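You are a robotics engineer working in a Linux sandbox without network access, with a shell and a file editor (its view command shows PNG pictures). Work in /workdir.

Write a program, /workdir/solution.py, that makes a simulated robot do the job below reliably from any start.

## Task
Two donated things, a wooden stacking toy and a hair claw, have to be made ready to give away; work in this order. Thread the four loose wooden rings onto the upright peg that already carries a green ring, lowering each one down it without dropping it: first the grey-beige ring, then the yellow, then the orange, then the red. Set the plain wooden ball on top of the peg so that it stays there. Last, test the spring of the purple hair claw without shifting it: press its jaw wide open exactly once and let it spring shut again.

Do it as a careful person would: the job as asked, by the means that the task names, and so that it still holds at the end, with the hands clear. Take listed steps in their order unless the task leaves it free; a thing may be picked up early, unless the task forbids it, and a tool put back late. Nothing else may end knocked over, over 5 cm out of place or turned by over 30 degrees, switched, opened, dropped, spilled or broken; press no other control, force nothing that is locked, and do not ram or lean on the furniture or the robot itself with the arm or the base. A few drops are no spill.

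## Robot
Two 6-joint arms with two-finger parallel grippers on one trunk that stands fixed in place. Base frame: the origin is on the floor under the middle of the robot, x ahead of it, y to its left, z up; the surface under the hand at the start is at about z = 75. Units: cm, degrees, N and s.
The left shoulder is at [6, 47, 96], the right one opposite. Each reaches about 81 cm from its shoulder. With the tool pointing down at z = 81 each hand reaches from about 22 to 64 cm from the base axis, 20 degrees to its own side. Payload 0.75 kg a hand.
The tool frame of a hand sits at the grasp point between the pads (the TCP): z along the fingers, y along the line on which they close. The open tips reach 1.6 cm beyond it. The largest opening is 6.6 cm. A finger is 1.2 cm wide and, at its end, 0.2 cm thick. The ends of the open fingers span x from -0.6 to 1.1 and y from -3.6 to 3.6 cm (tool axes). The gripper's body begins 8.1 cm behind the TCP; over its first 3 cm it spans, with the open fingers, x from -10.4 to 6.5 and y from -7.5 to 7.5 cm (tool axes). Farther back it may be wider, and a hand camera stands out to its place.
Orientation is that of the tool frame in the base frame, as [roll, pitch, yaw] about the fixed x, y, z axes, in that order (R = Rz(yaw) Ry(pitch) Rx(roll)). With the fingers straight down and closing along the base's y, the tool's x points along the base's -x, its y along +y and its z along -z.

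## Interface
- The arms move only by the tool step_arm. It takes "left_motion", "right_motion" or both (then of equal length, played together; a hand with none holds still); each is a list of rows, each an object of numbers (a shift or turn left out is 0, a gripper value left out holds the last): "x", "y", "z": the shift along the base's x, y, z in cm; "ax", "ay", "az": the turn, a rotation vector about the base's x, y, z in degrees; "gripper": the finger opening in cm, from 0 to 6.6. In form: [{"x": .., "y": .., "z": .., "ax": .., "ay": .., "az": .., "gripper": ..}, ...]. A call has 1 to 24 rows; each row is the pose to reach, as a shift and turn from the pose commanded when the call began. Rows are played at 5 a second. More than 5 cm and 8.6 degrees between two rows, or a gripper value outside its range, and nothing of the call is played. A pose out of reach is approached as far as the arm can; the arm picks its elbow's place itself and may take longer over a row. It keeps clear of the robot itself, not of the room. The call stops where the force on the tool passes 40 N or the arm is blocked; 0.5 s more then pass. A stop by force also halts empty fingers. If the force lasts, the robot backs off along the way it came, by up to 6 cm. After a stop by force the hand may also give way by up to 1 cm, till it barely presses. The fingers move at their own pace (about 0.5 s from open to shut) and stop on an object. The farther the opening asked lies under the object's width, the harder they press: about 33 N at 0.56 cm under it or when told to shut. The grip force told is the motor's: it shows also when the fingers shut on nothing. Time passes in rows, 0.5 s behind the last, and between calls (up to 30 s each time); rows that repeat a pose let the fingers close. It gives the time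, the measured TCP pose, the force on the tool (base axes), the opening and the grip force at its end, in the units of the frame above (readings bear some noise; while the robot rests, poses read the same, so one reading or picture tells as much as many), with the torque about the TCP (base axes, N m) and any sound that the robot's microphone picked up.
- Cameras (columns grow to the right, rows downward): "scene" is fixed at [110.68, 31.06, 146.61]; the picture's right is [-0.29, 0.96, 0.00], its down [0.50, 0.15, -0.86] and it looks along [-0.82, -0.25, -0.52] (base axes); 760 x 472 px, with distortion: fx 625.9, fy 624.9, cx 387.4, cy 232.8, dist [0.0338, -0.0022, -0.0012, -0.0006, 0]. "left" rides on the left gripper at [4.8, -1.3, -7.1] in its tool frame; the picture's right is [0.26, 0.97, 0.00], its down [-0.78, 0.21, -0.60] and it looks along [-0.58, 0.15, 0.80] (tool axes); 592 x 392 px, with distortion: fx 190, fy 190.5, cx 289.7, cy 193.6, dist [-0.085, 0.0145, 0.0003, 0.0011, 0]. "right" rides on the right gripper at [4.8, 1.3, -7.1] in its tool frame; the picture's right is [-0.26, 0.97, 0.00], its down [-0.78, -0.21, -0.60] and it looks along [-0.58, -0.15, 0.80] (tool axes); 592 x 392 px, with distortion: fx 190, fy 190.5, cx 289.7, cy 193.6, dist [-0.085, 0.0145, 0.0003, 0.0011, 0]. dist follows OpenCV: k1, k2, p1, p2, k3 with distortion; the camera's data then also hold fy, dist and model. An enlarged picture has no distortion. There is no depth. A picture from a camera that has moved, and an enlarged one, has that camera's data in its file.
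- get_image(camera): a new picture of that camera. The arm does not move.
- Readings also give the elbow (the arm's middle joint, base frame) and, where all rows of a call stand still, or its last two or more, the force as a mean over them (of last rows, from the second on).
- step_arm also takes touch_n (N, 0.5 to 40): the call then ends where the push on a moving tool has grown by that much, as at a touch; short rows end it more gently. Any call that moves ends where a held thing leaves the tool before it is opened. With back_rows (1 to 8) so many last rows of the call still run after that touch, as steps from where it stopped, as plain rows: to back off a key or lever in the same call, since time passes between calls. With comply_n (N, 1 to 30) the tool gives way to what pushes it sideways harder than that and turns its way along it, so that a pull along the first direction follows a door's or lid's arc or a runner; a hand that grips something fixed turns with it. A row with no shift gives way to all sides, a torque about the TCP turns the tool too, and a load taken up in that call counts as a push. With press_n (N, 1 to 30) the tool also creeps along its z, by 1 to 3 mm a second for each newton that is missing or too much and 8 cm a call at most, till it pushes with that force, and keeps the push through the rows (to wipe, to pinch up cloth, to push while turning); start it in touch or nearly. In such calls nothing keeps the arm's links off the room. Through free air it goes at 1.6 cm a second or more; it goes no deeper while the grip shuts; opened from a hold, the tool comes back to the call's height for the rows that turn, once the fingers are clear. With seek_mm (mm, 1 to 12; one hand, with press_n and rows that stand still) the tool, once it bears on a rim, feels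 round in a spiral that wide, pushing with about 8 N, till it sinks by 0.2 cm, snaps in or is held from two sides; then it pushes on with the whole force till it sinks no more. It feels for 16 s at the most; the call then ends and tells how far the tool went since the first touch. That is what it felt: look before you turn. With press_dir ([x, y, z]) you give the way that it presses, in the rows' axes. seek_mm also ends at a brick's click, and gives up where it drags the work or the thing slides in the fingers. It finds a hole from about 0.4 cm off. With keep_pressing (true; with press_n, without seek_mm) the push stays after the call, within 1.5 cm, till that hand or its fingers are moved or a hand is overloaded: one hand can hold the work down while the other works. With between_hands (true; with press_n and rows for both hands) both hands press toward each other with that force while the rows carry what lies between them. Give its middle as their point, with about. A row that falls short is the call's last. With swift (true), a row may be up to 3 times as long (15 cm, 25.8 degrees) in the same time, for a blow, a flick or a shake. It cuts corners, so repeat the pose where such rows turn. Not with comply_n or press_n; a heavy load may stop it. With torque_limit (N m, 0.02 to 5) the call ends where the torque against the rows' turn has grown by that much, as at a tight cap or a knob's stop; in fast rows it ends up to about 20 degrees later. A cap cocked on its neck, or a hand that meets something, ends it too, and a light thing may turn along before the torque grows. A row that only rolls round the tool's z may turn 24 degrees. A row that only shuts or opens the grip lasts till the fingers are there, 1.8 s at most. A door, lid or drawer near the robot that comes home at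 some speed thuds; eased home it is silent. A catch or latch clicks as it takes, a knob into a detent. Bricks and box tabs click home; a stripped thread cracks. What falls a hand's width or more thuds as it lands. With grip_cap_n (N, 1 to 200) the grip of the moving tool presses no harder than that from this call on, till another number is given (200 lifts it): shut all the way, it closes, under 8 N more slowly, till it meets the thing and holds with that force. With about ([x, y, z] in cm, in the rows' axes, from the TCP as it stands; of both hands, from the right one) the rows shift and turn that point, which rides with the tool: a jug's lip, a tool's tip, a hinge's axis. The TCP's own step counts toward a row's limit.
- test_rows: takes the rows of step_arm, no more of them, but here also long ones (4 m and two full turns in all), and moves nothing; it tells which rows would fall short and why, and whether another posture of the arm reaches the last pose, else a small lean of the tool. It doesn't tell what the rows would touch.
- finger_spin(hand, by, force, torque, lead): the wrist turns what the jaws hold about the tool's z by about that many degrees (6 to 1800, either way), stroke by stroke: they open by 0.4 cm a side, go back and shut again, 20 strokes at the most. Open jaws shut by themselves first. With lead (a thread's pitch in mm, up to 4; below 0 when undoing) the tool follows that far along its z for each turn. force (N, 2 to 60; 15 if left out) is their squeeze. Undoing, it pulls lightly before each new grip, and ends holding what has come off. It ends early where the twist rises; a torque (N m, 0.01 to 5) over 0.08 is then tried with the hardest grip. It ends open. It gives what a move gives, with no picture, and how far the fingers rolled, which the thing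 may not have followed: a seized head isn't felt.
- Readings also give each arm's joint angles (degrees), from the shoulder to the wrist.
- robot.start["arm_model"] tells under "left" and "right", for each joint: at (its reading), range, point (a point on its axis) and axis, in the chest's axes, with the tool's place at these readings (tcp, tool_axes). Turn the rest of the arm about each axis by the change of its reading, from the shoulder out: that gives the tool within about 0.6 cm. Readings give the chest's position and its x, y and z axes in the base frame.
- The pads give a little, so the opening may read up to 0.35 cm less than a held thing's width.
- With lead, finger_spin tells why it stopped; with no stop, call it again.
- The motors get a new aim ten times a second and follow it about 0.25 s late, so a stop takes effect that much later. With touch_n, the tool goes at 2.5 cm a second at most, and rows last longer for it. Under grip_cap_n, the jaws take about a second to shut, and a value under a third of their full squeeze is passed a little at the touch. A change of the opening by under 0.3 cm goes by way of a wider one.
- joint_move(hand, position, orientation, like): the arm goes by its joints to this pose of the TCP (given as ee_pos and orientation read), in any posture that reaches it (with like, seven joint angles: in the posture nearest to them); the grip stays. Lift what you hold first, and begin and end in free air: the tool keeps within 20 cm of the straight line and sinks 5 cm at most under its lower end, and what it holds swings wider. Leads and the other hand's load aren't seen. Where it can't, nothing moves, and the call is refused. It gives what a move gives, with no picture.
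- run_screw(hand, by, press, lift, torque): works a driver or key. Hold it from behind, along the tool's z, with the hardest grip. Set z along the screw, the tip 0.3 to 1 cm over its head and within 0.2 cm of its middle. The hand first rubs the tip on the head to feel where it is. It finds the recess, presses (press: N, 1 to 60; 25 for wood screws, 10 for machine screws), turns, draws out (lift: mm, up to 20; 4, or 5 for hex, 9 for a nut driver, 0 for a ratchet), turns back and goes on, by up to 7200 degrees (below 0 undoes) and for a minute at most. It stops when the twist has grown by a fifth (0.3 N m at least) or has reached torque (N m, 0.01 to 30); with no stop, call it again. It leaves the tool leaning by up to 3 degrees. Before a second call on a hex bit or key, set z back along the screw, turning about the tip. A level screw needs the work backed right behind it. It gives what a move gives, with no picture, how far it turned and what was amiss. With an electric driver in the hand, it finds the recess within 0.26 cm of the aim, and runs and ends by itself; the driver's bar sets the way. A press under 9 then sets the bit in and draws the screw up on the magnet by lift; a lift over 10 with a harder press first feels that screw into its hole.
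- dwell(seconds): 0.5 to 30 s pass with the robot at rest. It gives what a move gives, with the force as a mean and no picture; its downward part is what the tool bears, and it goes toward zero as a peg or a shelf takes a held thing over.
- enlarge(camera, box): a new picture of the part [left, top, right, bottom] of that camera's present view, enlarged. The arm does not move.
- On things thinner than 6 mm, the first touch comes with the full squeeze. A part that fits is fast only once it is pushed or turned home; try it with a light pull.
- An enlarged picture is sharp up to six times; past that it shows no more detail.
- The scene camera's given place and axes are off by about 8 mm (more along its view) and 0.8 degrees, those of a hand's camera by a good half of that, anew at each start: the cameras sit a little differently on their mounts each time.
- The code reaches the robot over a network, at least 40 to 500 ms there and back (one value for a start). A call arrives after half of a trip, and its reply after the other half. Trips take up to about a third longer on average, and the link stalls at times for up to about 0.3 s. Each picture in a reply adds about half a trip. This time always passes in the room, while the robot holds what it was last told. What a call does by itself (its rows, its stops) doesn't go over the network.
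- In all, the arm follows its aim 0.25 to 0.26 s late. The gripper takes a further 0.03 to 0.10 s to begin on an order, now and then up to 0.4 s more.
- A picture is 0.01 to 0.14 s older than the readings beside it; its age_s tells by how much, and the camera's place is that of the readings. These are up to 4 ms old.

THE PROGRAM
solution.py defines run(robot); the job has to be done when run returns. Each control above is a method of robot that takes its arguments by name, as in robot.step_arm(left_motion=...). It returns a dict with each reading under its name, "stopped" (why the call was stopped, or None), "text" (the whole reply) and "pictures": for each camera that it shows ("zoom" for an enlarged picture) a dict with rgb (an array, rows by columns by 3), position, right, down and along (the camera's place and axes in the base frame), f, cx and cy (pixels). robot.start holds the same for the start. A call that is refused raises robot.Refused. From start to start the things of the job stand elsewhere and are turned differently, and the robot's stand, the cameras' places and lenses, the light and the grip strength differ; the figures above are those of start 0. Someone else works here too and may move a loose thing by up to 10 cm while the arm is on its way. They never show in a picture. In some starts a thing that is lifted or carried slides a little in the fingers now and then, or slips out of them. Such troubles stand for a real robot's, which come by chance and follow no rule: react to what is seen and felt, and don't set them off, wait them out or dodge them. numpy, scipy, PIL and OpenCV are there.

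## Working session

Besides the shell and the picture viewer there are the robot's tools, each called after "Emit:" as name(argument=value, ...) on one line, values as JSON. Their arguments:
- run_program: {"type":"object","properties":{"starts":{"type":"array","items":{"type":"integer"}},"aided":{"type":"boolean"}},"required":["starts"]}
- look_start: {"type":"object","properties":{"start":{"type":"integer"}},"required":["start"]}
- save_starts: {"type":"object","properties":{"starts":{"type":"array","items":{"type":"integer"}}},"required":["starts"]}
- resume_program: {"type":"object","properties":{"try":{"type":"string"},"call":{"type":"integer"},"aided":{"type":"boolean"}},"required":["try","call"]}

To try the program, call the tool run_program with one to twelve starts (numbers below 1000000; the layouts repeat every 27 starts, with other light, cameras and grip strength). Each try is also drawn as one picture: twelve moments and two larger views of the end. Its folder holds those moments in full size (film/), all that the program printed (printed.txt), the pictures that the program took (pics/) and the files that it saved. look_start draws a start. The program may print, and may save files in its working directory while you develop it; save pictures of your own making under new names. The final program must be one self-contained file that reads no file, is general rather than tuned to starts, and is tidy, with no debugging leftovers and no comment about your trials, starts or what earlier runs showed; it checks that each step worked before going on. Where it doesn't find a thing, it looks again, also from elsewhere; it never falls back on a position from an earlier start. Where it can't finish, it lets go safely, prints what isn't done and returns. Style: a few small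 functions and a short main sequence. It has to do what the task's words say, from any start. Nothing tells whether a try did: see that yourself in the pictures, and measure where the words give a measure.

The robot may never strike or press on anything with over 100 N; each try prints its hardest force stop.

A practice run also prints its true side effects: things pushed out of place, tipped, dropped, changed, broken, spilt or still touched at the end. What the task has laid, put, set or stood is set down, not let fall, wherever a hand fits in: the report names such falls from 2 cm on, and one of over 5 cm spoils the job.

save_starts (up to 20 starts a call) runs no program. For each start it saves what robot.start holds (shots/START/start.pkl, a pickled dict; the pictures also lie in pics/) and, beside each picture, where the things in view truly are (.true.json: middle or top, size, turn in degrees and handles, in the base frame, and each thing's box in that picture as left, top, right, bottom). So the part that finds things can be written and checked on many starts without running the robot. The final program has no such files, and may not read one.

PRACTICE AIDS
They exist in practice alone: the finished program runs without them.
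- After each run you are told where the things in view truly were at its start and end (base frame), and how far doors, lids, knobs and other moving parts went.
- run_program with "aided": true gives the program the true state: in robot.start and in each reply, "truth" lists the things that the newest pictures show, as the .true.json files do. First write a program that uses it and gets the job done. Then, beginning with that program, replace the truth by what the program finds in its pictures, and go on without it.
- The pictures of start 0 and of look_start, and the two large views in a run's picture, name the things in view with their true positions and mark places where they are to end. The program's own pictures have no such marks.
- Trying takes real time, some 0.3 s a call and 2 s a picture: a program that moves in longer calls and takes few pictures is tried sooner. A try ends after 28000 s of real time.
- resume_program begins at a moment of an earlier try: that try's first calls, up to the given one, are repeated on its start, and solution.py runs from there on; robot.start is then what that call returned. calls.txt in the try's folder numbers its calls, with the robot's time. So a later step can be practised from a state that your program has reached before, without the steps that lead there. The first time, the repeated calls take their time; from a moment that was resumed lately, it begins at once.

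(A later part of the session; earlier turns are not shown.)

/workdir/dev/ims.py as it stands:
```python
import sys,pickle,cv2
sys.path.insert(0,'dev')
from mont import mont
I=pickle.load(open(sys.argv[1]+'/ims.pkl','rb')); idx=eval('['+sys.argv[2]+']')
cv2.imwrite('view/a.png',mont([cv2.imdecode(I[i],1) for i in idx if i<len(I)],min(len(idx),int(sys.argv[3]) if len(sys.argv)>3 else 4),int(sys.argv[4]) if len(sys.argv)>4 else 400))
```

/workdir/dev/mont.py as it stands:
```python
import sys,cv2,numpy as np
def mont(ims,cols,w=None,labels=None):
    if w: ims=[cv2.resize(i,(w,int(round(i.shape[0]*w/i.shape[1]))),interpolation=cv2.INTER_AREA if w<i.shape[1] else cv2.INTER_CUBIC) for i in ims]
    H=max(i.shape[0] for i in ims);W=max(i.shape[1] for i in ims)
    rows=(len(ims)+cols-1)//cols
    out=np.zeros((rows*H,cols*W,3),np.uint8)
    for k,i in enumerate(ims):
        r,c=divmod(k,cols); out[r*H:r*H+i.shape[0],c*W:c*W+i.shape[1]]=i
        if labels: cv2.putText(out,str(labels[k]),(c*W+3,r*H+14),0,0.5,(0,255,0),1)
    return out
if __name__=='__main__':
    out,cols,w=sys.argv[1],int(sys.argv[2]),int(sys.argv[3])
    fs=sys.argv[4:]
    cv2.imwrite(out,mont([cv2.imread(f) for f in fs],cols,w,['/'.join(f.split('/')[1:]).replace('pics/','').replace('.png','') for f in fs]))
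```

Emit:
run_program(starts=[0,22], aided=true)

```text
start 0: the program ran to its end; ended at 128 s after 69 calls; force stops 0; side effects: none; picture: runs/009_start0/film.png
truly, at the start (base frame, cm): stacking ring middle [53.7, -21.6, 75.9], turned -84.0 degrees; stacking peg middle [39.0, -28.0, 81.3], turned -90.0 degrees; stacking ring middle [43.4, -19.8, 75.9], turned -9.0 degrees; stacking ring middle [39.0, -39.1, 75.9], turned 85.0 degrees; stacking ring middle [29.3, -25.8, 75.9], turned -129.0 degrees; wooden ball middle [50.8, -2.4, 77.2], turned -67.0 degrees; hair claw jaw middle [35.8, -5.0, 76.7], turned to -0.0 degrees (shut 0.0, open 60.0); packing card middle [47.0, 54.0, 75.0], turned -90.0 degrees; stacking ring middle [39.0, -28.0, 77.7], turned -90.0 degrees; ink pad middle [59.0, 50.0, 75.8], turned -90.0 degrees; rubber stamp middle [57.0, 60.0, 78.9], turned -90.0 degrees; gift box lid middle [54.9, 22.0, 83.9], turned -88.0 degrees; nail polish bottle cap middle [53.1, -61.7, 79.5], turned -90.0 degrees; song book middle [56.1, -38.0, 75.6], turned -102.0 degrees; gift box middle [54.9, 22.0, 79.8], turned -88.0 degrees; nail polish bottle cap middle [52.5, -64.7, 79.5], turned -90.0 degrees
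truly, at the end (base frame, cm): stacking ring middle [38.9, -27.3, 79.6], turned -39.0 degrees; stacking peg middle [38.9, -27.3, 81.3], turned -92.0 degrees; stacking ring middle [43.4, -19.8, 75.9], turned -9.0 degrees; stacking ring middle [39.0, -39.1, 75.9], turned 85.0 degrees; stacking ring middle [29.3, -25.8, 75.9], turned -129.0 degrees; wooden ball middle [50.8, -2.4, 77.2], turned -67.0 degrees; hair claw jaw middle [35.8, -5.0, 76.7], turned to -0.0 degrees (shut 0.0, open 60.0); song book middle [56.1, -38.0, 75.6], turned -102.0 degrees; teddy bear middle [76.0, -37.4, 76.8]; stacking ring middle [38.8, -27.5, 77.7], turned -98.0 degrees; xylophone mallet middle [65.1, -49.1, 76.1], turned 5.0 degrees; wooden lorry middle [82.6, -16.4, 77.7], turned -70.0 degrees; front wheels middle [83.6, -19.2, 76.3], turned to -0.0 degrees (shut 0.0, open 360.0); rear wheels middle [81.6, -13.6, 76.3], turned to -0.0 degrees (shut 0.0, open 360.0); packing card middle [47.0, 54.0, 75.0], turned -90.0 degrees; ink pad middle [59.0, 50.0, 75.8], turned -90.0 degrees
truly, parts that move: hair claw jaw turns from 0 (shut) to 60 (open) degrees: -0 at the start, -0 to -0 on the way, -0 at the end; kitchen scale tare button slides from 0 (shut) to 2 (open) mm: -0 at the start, -0 to -0 on the way, -0 at the end; front wheels turns from 0 (shut) to 360 (open) degrees: -0 at the start, -0 to -0 on the way, -0 at the end; rear wheels turns from 0 (shut) to 360 (open) degrees: -0 at the start, -0 to -0 on the way, -0 at the end
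Trying again: cannot make out the grey-beige ring in the hand.
Trying again: the peg is not where it was.
Trying again: the grey-beige ring is not where it was.
                                  ~^^^^^^^^^^^^^
  File "solution.py", line 627, in pick
    table.see(name, shift)
    ~~~~~~~~~^^^^^^^^^^^^^
  File "solution.py", line 507, in see
    raise Failed(f"the {label(name)} is not where it was")
<run_path>.Failed: the grey-beige ring is not where it was

start 22: the program ran to its end; ended at 409 s after 213 calls; force stops 0; side effects: none; picture: runs/009_start22/film.png
truly, at the start (base frame, cm): stacking ring middle [62.6, -16.4, 75.9], turned 112.0 degrees; stacking peg middle [44.3, -25.0, 81.3], turned 87.0 degrees; stacking ring middle [52.2, -10.4, 75.9], turned -114.0 degrees; stacking ring middle [46.5, -36.7, 75.9], turned 62.0 degrees; stacking ring middle [27.8, -25.9, 75.9], turned -115.0 degrees; wooden ball middle [56.9, 3.1, 77.2], turned 27.0 degrees; hair claw jaw middle [40.8, 0.0, 76.7], turned to -0.0 degrees (shut 0.0, open 60.0); packing card middle [52.0, 59.0, 75.0], turned -90.0 degrees; gift box lid middle [59.9, 27.0, 83.9], turned -88.0 degrees; ink pad middle [64.0, 55.0, 75.8], turned -90.0 degrees; gift box middle [59.9, 27.0, 79.8], turned -88.0 degrees; rubber stamp middle [62.0, 65.0, 78.9], turned -90.0 degrees; stacking ring middle [44.3, -25.0, 77.7], turned 87.0 degrees; kitchen scale tare button middle [73.4, 51.5, 76.9], slid to -0.0 (shut 0.0, open 0.2)
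truly, at the end (base frame, cm): stacking ring middle [44.2, -24.7, 79.6], turned 104.0 degrees; stacking peg middle [44.3, -24.8, 81.3], turned 87.0 degrees; stacking ring middle [44.3, -24.6, 81.4], turned -148.0 degrees; stacking ring middle [44.2, -24.7, 83.3], turned 20.0 degrees; stacking ring middle [44.2, -24.7, 85.1], turned 160.0 degrees; wooden ball middle [56.9, 3.1, 77.2], turned 27.0 degrees; hair claw jaw middle [40.8, 0.0, 76.7], turned to -0.0 degrees (shut 0.0, open 60.0); hair claw middle [38.4, 0.0, 77.2], turned -90.0 degrees; gift box lid middle [59.9, 27.0, 83.9], turned -88.0 degrees; gift box middle [59.9, 27.0, 79.8], turned -88.0 degrees; packing card middle [52.0, 59.0, 75.0], turned -90.0 degrees; stacking ring middle [44.3, -24.8, 77.7], turned 87.0 degrees; rear wheels middle [86.6, -8.6, 76.3], turned to -0.0 degrees (shut 0.0, open 360.0); ink pad middle [64.0, 55.0, 75.8], turned -90.0 degrees; wooden lorry middle [87.6, -11.4, 77.7], turned -70.0 degrees; rubber stamp middle [62.0, 65.0, 78.9], turned -90.0 degrees
truly, parts that move: hair claw jaw turns from 0 (shut) to 60 (open) degrees: -0 at the start, -0 to -0 on the way, -0 at the end; kitchen scale tare button slides from 0 (shut) to 2 (open) mm: -0 at the start, -0 to -0 on the way, -0 at the end; rear wheels turns from 0 (shut) to 360 (open) degrees: -0 at the start, -0 to -0 on the way, -0 at the end; front wheels turns from 0 (shut) to 360 (open) degrees: -0 at the start, -0 to -0 on the way, -0 at the end
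Trying again: cannot make out the grey-beige ring in the hand.
Trying again: the peg is not where it was.
ppend((n,k,r)); _ST['t']=r.get('time',_ST['t'])
           ~~~~~~~~~~~~^^
Refused: row 2 steps farther than a row can; nothing moved
```

```bash
cd /workdir; cat > dev/o.sh <<'E'
# usage: o.sh run pattern  (compact log)
grep -E "$2" runs/$1/out.txt | sed -E 's/ +/ /g; s/\[ /[/g; s/ \]/]/g; s/(^|[^0-9])0\./\1./g; s/share //; s/like //' | cut -c1-${3:-150}
E
sh dev/o.sh 009_start0 '.' | sed -n 28,88p
```

```text
 9 12s fit#16 ball 1.00 1.00 d [.01 .15 -.21] [-. . -.] err [.01 .95 -.21] true [50.8, -2.4, 77.2] tilt 0
 9 12s fit#17 claw .84 .99 d [-.19 -.07 -.11] [-.3 -1.1 -.1] err [-.39 .93 -.11] true [34.6, -5.0, 78.1] [.0, -1.0, .0] now -.0
 9 12s < survey True at [35.46 -25.1 94.42] lean 19 w 6.61
 10 19s mv [18.35 4.24 .58] miss [-.05 .13 -.44] F [-2.0, -2.3, -.6] w 6.61
 11 19s > survey
 11 19s fit#18 peg .70 .70 d [.1 .09 .05] [-.6 .4 .] err [.1 .85 .07] true [39.0, -28.0, 81.3] tilt 0
 11 19s fit#19 grey-beige .91 .95 d [.23 .22 .28] [-.1 .1 .] err [.36 .95 .37] true [53.7, -21.6, 75.9] tilt 0
 11 19s fit#20 yellow 1.00 1.00 d [.11 .08 .11] [-.4 .5 -.] err [.07 .82 .2] true [43.4, -19.8, 75.9] tilt 0
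 11 19s fit#21 orange 1.00 1.00 d [.11 .11 .11] [-.5 .4 -.] err [-.35 .24 .07] true [39.0, -39.1, 75.9] tilt 0
 11 19s fit#22 red 1.00 1.00 d [-.01 -.01 -.01] [-.4 . -.] err [-.61 .4 -.09] true [29.3, -25.8, 75.9] tilt 0
 11 19s fit#23 ball 1.00 1.00 d [-.06 -.03 -.07] [-. . -.] err [-.05 .92 -.28] true [50.8, -2.4, 77.2] tilt 0
 11 19s fit#24 claw .80 1.00 d [-.18 -.1 -.15] [-.1 -1.3 -.8] err [-.57 .83 -.26] true [34.6, -5.0, 78.1] [.0, -1.0, .0] now -.0
 11 19s < survey False at [53.76 -20.73 94.56] lean 28 w 6.61
 12 19s fit#25 grey-beige 1.00 1.00 d [-.92 -.06 -.34] [.3 .9 -.] err [-.79 .66 -.25] true [53.7, -21.6, 75.9] tilt 0
 13 24s mv [-.87 -.2 -11.79] miss [-.25 -.28 .09] F [-9.2, -6.8, -.2] w 6.61
 14 24s fit#26 grey-beige 1.00 1.00 d [.01 -.02 .13] [.2 .6 -.] err [-.78 .64 -.12] true [53.7, -21.6, 75.9] tilt 0
 15 27s mv [.25 .26 -3.56] miss [.03 .08 .11] F [3.3, 2.1, 1.1] w 6.61
 16 27s fit#27 grey-beige 1.00 1.00 d [.04 -.03 .01] [.3 .6 .] err [-.75 .61 -.1] true [53.7, -21.6, 75.9] tilt 0
 17 29s mv [.01 -.11 -.6] miss [-.17 -.09 -.17] F [-8.3, -5.7, -1.0] w 6.61
 18 31s mv [.17 .09 .17] miss [.14 .08 -.04] F [10.1, 7.8, -.8] w 6.61
 19 33s mv [-.14 -.08 .04] miss [-.08 -.05 -.17] F [6.2, 5.9, -2.6] w 6.61
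 20 34s mv [.08 .05 .17] miss [.01 -.02 .03] F [1.5, .8, -3.5] w 6.61
 21 36s mv [-.01 .02 -1.93] miss [-.01 -.08 .27] F [-9.9, -8.3, .6] w 6.61
 22 38s mv [.01 .08 -.27] miss [-. . -.12] F [-4.5, -3.7, .1] w 6.61
 23 38s fit#28 grey-beige 1.00 1.00 d [-.02 -.06 -.] [.3 1. .] err [-.76 .55 -.11] true [53.7, -21.6, 75.9] tilt 0
 24 42s < pick None at [52.95 -20.93 76.83] lean 25 w 6.19
 24 42s > align grey-beige
 25 46s mv [. . 18.17] miss [.35 .36 -.81] F [9.6, 6.4, -2.1] w 6.19
 26 49s mv [-14.38 -6.56 1.36] miss [.07 -.12 1.13] F [5.1, 2.7, -1.2] w 6.19
 27 49s fit#29 grey-beige .52 .97 d [.28 .06 -.26] [1. -1.8 -.] err [.18 .35 .28] true [39.1, -27.6, 95.1] tilt 7
 27 49s PRINT Trying again: cannot make out the grey-beige ring in the hand.
 27 49s > align grey-beige
 28 52s mv [-.07 .12 -1.13] miss [-.08 -.01 .03] F [6.7, 4.3, -1.2] w 6.19
 29 52s fit#30 grey-beige .90 1.00 d [-.02 .09 .01] [-.2 .6 -.] err [-.19 .36 .66] true [39.1, -27.5, 93.9] tilt 3
 29 52s fit#31 peg .91 .90 d [.24 -.44 .38] [-.5 -.8 -.] err [.24 .33 .39] true [39.0, -28.0, 81.3] tilt 0
 30 55s mv [2.92 .97 -3.66] miss [-.12 -.09 .16] F [-4.2, -2.3, -2.9] w 6.19
 31 55s fit#32 grey-beige .90 1.00 d [-. -. -.] [.1 .2 .] err [-.09 .15 .66] true [41.8, -26.4, 90.4] tilt 2
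 31 55s fit#33 peg .98 .99 d [-.17 -.15 .07] [-.6 -1.7 .] err [.07 .18 .47] true [39.0, -28.0, 81.3] tilt 0
 32 58s mv [-2.65 -1.57 -1.59] miss [.09 . -.14] F [4.7, 2.1, -5.2] w 6.23
 33 60s mv [-.09 -. .14] miss [-.04 .13 .02] F [4.2, 3.2, -4.4] w 6.23
 34 62s mv [.04 -.13 -.02] miss [-. -.06 -.02] F [3.5, 2.7, -3.8] w 6.23
 34 62s < align None at [38.99 -27.89 90.47] lean 26 w 6.23
 34 62s > lower grey-beige
 35 62s fit#34 grey-beige .99 .99 d [-.02 -.01 .01] [-.2 .2 -.] err [-.05 .11 .66] true [39.1, -28.0, 88.8] tilt 2
 36 64s mv [. .06 -1.08] miss [-.04 .04 .36] F [-4.2, -1.2, -2.3] w 6.24
 37 64s fit#35 grey-beige .51 .99 d [.26 -.05 -.16] [1.7 -.9 -.] err [.19 .07 .47] true [39.1, -27.9, 88.1] tilt 2
 38 68s mv [.04 -.04 -2.43] miss [-.03 -.09 -.06] F [-3.0, -1.2, -1.9] w 6.24
 39 68s fit#36 grey-beige .87 .86 d [-.04 -. .03] [-.4 .6 .] err [-.01 -.01 .66] true [39.0, -27.9, 85.6] tilt 3
 40 71s mv [.03 .09 -2.02] miss [.03 -.1 .05] F [-2.3, -3.2, -.5] w 6.24
 41 71s fit#37 grey-beige .76 .83 d [-.02 -. .02] [-.2 .7 .] err [.07 -.12 .59] true [39.0, -27.8, 83.7] tilt 3
 42 74s mv [-.03 .1 -2.12] miss [-.02 .18 -.03] F [1.1, 1.7, -.7] w 6.24
 43 74s fit#38 grey-beige .73 .85 d [-.03 . -.] [-. -.1 -.] err [.12 -.34 .61] true [38.9, -27.3, 81.5] tilt 3
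 44 77s mv [.02 -.18 -2.05] miss [.06 -.01 .22] F [1.7, -2.5, 4.2] w 6.24
 45 79s mv [-.06 .01 -.22] miss [.1 .02 .19] F [-2.3, -3.4, 6.1] w 6.22
 46 80s mv [-.1 -.02 -.19] miss [.07 .07 .15] F [-3.9, -2.9, 4.4] w 6.22
 47 82s mv [-.07 -.07 -.15] miss [.14 -.03 .15] F [-6.3, -2.4, 5.8] w 6.22
 48 84s mv [-.14 .03 -.15] miss [.12 .05 .14] F [1.0, -1.9, 7.1] w 6.21
 49 85s mv [-.12 -.05 -.14] miss [.12 .01 .11] F [-3.7, -3.9, 6.2] w 6.21
 50 87s mv [-.12 -.01 -.11] miss [.14 .04 .12] F [.5, -2.1, 10.0] w 6.21
 51 88s mv [-.14 -.04 -.12] miss [.08 .1 .08] F [-.1, -2.2, 7.7] w 6.21
 52 88s fit#39 grey-beige .81 .84 d [-.05 -.02 .04] [.4 -1.7 -.] err [.2 -.54 .48] true [38.9, -27.2, 79.7] tilt 2
```

```bash
cd /workdir; sh dev/o.sh 009_start0 'fit|PRINT' | sed -n 42,48p; echo; sh dev/o.sh 009_start22 'PRINT|share 0.[0-6]'; python3 dev/ims.py runs/009_start0 "29,35,40,41,42,43" 3 560
```

```text
 57 99s fit#40 grey-beige .94 .90 d [.07 .98 .27] [.4 -1. -.] err [.24 .46 .64] true [38.9, -27.3, 79.6] tilt 0
 57 99s fit#41 peg .59 .69 d [-.02 1.08 .04] [-2.2 .9 .] err [.15 .56 .51] true [38.9, -27.3, 81.3] tilt 0
 57 99s PRINT Trying again: the peg is not where it was.
 58 99s fit#42 peg .66 .81 d [-.35 -.31 .62] [-1.2 .6 -.] err [-1.25 -.21 .62] true [38.9, -27.3, 81.3] tilt 0
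 58 99s fit#43 grey-beige .40 .45 d [-.32 -.13 .23] [3.6 -2.8 .] err [23.18 -6.43 -3.47] true [38.9, -27.3, 79.6] tilt 0
 58 99s fit#44 grey-beige .27 .52 d [.16 .05 .3] [-4.6 3.1 .] err [22.86 -8.25 -3.4] true [38.9, -27.3, 79.6] tilt 0
 58 99s fit#45 grey-beige .41 .52 d [.83 -1.23 .61] [2.3 . -.] err [23.13 -7.53 -3.09] true [38.9, -27.3, 79.6] tilt 0

 9 13s fit#17 claw .53 .37 d [.18 -.17 -.2] [-.5 -.4 4.3] err [.18 -.17 -.2] true [39.6, .0, 78.1] [.0, -1.0, .0] now -.0
 11 21s fit#19 grey-beige .44 .48 d [-.01 -.05 -.09] [.5 -.2 .] err [.15 -.36 -.19] true [62.6, -16.4, 75.9] tilt 0
 11 21s fit#20 grey-beige .32 .44 d [.07 -.19 -.04] [-. -.4 -.] err [3.87 -14.19 -.04] true [62.6, -16.4, 75.9] tilt 0
 11 21s fit#21 grey-beige .30 .54 d [-.04 .01 -.01] [-.1 -.8 -.] err [2.16 -22.39 -.01] true [62.6, -16.4, 75.9] tilt 0
 11 21s fit#22 grey-beige .42 .48 d [.34 .35 .04] [.3 -.1 -.] err [.14 -.45 .04] true [62.6, -16.4, 75.9] tilt 0
 11 21s fit#23 yellow .22 .00 d [.19 .7 .35] [.4 .1 .] err [.32 .54 .06] true [52.2, -10.4, 75.9] tilt 0
 11 21s fit#24 yellow .26 .31 d [-.25 -.5 -.07] [.5 .2 .] err [4.75 -23.3 -.07] true [52.2, -10.4, 75.9] tilt 0
 13 25s fit#30 grey-beige .40 .37 d [.05 .21 .29] [.1 -.1 -.] err [.21 -.09 .19] true [62.6, -16.4, 75.9] tilt 0
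 13 25s fit#31 grey-beige .36 .45 d [.08 -.17 .01] [-.1 -.3 .] err [3.88 -14.17 .01] true [62.6, -16.4, 75.9] tilt 0
 13 25s fit#32 grey-beige .38 .51 d [-.12 .14 -.04] [. -.1 -.] err [2.08 -22.26 -.04] true [62.6, -16.4, 75.9] tilt 0
 13 25s fit#33 grey-beige .31 .43 d [.24 .49 .01] [-.3 -.6 .] err [.04 -.31 .01] true [62.6, -16.4, 75.9] tilt 0
 13 25s fit#34 yellow .40 .06 d [. -1.41 -.56] [.1 .1 -.] err [.13 -1.56 -.84] true [52.2, -10.4, 75.9] tilt 0
 13 25s fit#35 yellow .17 .40 d [-.17 -. .] [-.1 -.1 -.] err [4.83 -22.8 .] true [52.2, -10.4, 75.9] tilt 0
 36 72s fit#46 grey-beige .54 .92 d [.02 -.08 .14] [-2.2 -4.7 -.] err [.12 -.62 .31] true [46.7, -23.5, 89.9] tilt 1
 36 72s PRINT Trying again: cannot make out the grey-beige ring in the hand.
 39 77s fit#47 grey-beige .69 .99 d [.01 -. -.01] [. -.2 .] err [-.01 -.44 .2] true [43.4, -25.5, 94.4] tilt 1
 44 86s fit#51 grey-beige .42 .93 d [.26 -.18 -.11] [3.3 .4 -.] err [.36 -.75 .03] true [44.4, -25.0, 89.0] tilt 1
 46 89s fit#52 grey-beige .59 .99 d [.15 -. -.11] [.9 -1. -.] err [.29 -.63 .1] true [44.2, -24.8, 87.8] tilt 1
 50 96s fit#54 grey-beige .48 .84 d [.35 -. -.28] [1.5 -3.3 .] err [.55 -.73 -.09] true [44.2, -24.9, 83.6] tilt 1
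 52 99s fit#55 grey-beige .56 .84 d [.28 . -.22] [1. -2.7 .] err [.45 -.75 -.03] true [44.4, -24.8, 81.6] tilt 1
 61 119s fit#64 claw .13 .10 d [-.51 -.06 .02] [-.3 .2 -11.] err [-.48 -.04 -.3] true [39.6, .0, 78.1] [.0, -1.0, .0] now -.0
 80 156s fit#70 peg .67 .60 d [-.18 -.44 -1.86] [1.2 -3.3 .] err [.03 -.44 -1.86] true [44.3, -24.9, 81.3] tilt 0
 89 172s fit#73 yellow .57 1.00 d [.29 .01 -.26] [.3 .1 .] err [.28 -.53 -.08] true [44.6, -24.8, 88.8] tilt 4
 95 182s fit#76 yellow .60 .85 d [.32 .01 -.3] [.2 -1.1 .] err [.48 -.66 -.11] true [44.3, -24.7, 83.2] tilt 4
104 197s fit#77 yellow .51 .83 d [.28 -.02 -.23] [1.5 -4.4 .] err [.57 -.74 -.15] true [44.4, -24.6, 81.4] tilt 0
111 214s fit#80 peg .35 .23 d [-.27 .09 .05] [-.1 . -.] err [-.07 -.03 .16] true [44.3, -24.8, 81.3] tilt 0
111 214s fit#81 peg .62 .30 d [.45 .49 .09] [.3 .1 .] err [20.15 -13.51 .09] true [44.3, -24.8, 81.3] tilt 0
111 214s fit#82 orange .39 .14 d [.41 -.13 -.] [.2 .3 -.] err [.45 -.44 -.48] true [46.5, -36.7, 75.9] tilt 0
111 214s fit#83 orange .39 .38 d [-.26 .24 -.05] [-.2 . -.] err [29.64 6.54 -.05] true [46.5, -36.7, 75.9] tilt 0
142 272s fit#97 orange .56 .92 d [.31 .02 -.29] [1.1 -4.1 .] err [.39 -.54 -.11] true [44.2, -24.9, 86.1] tilt 1
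179 345s fit#113 peg .31 .80 d [-. .11 .] [-2.1 -.4 -.] err [.06 -.39 .13] true [44.3, -24.8, 81.3] tilt 0
179 345s PRINT Trying again: the peg is not where it was.
183 353s fit#116 ball .00 .00 d [-1.33 1.09 .13] [-. -. .] err [-1.12 .97 .01] true [56.9, 3.1, 77.2] tilt 0
183 353s fit#117 ball .00 .00 d [.73 .93 -.6] [-. . -.] err [-.17 1.83 -.6] true [56.9, 3.1, 77.2] tilt 0
183 353s fit#118 ball .40 .22 d [.25 -.1 .31] [-. . .] err [9.75 -38. .31] true [56.9, 3.1, 77.2] tilt 0
183 353s fit#119 ball .33 .39 d [.05 -.29 .] [. . -.] err [-.85 -31.39 .] true [56.9, 3.1, 77.2] tilt 0
211 407s fit#136 claw .58 .58 d [-.06 .1 -.14] [.2 -.6 1.2] err [-.02 .12 -.46] true [39.6, .0, 78.1] [.0, -1.0, .0] now -.0
211 407s fit#137 claw .56 .57 d [.07 .32 -.02] [.1 -1.3 -.7] err [.07 -.08 -.02] true [39.6, .0, 78.1] [.0, -1.0, .0] now -.0
211 407s fit#138 claw .38 .39 d [-.31 -.17 -.17] [-.3 -1. .3] err [.09 -3.77 -.17] true [39.6, .0, 78.1] [.0, -1.0, .0] now -.0
212 407s PRINT ppend((n,k,r)); _ST['t']=r.get('time',_ST['t'])
```

View /workdir/view/a.png

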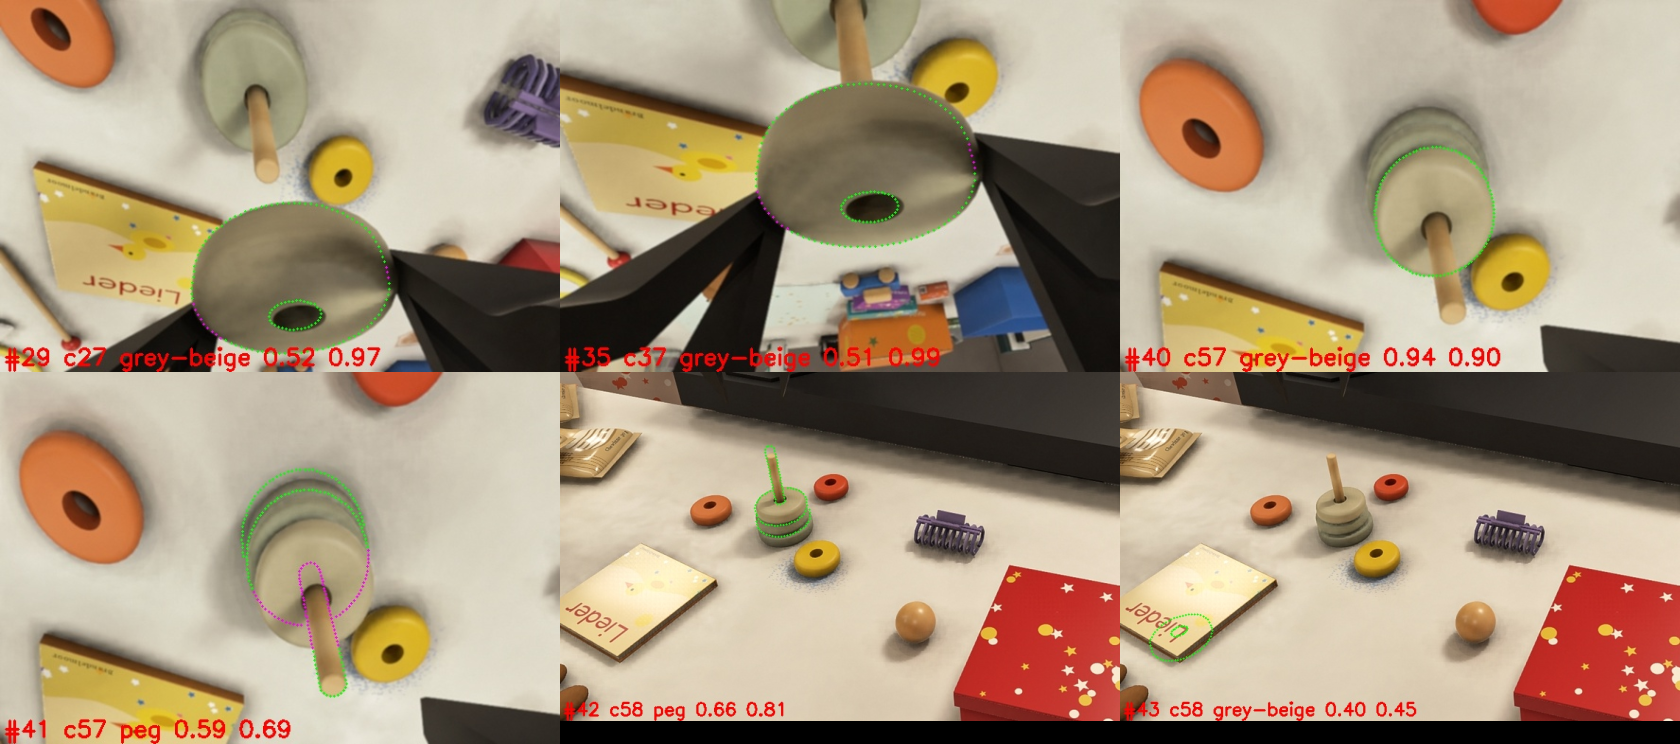

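```bash
cd /workdir; sh dev/o.sh 009_start22 '.' | tail -32 | grep -v '\^' | cut -c1-130; python3 dev/ims.py runs/009_start22 "17,19,70,80,113,116,136,46,47" 3 560
```

```text
 File "solution.py", line 628, in pick
 arm.settle(self.grasp_pose(name, axes) + height * UP, shift / 4, 2)
 File "solution.py", line 391, in settle
 self.move(goal, pace, less)
 File "solution.py", line 799, in _mv
 d=goal.pos-self.pose.pos; r=_move(self,goal,*a,**k); _say(' mv',d,'miss',self.pose.pos-goal.pos,'F',self.reading[self.side+'_wris
 File "solution.py", line 380, in move
 self.play(rows + [rows[-1]] * 2 + [step])
 File "solution.py", line 366, in play
 self.reading = self.robot.step_arm(**{self.side + "_motion": rows}, **options)
 File "solution.py", line 764, in g
 r=f(**k); _LOG.append((n,k,r)); _ST['t']=r.get('time',_ST['t'])
Refused: row 2 steps farther than a row can; nothing moved
212 407s PRINT ppend((n,k,r)); _ST['t']=r.get('time',_ST['t'])
Refused: row 2 steps farther than a row can; nothing moved
212 407s cpu 41.511509283
```

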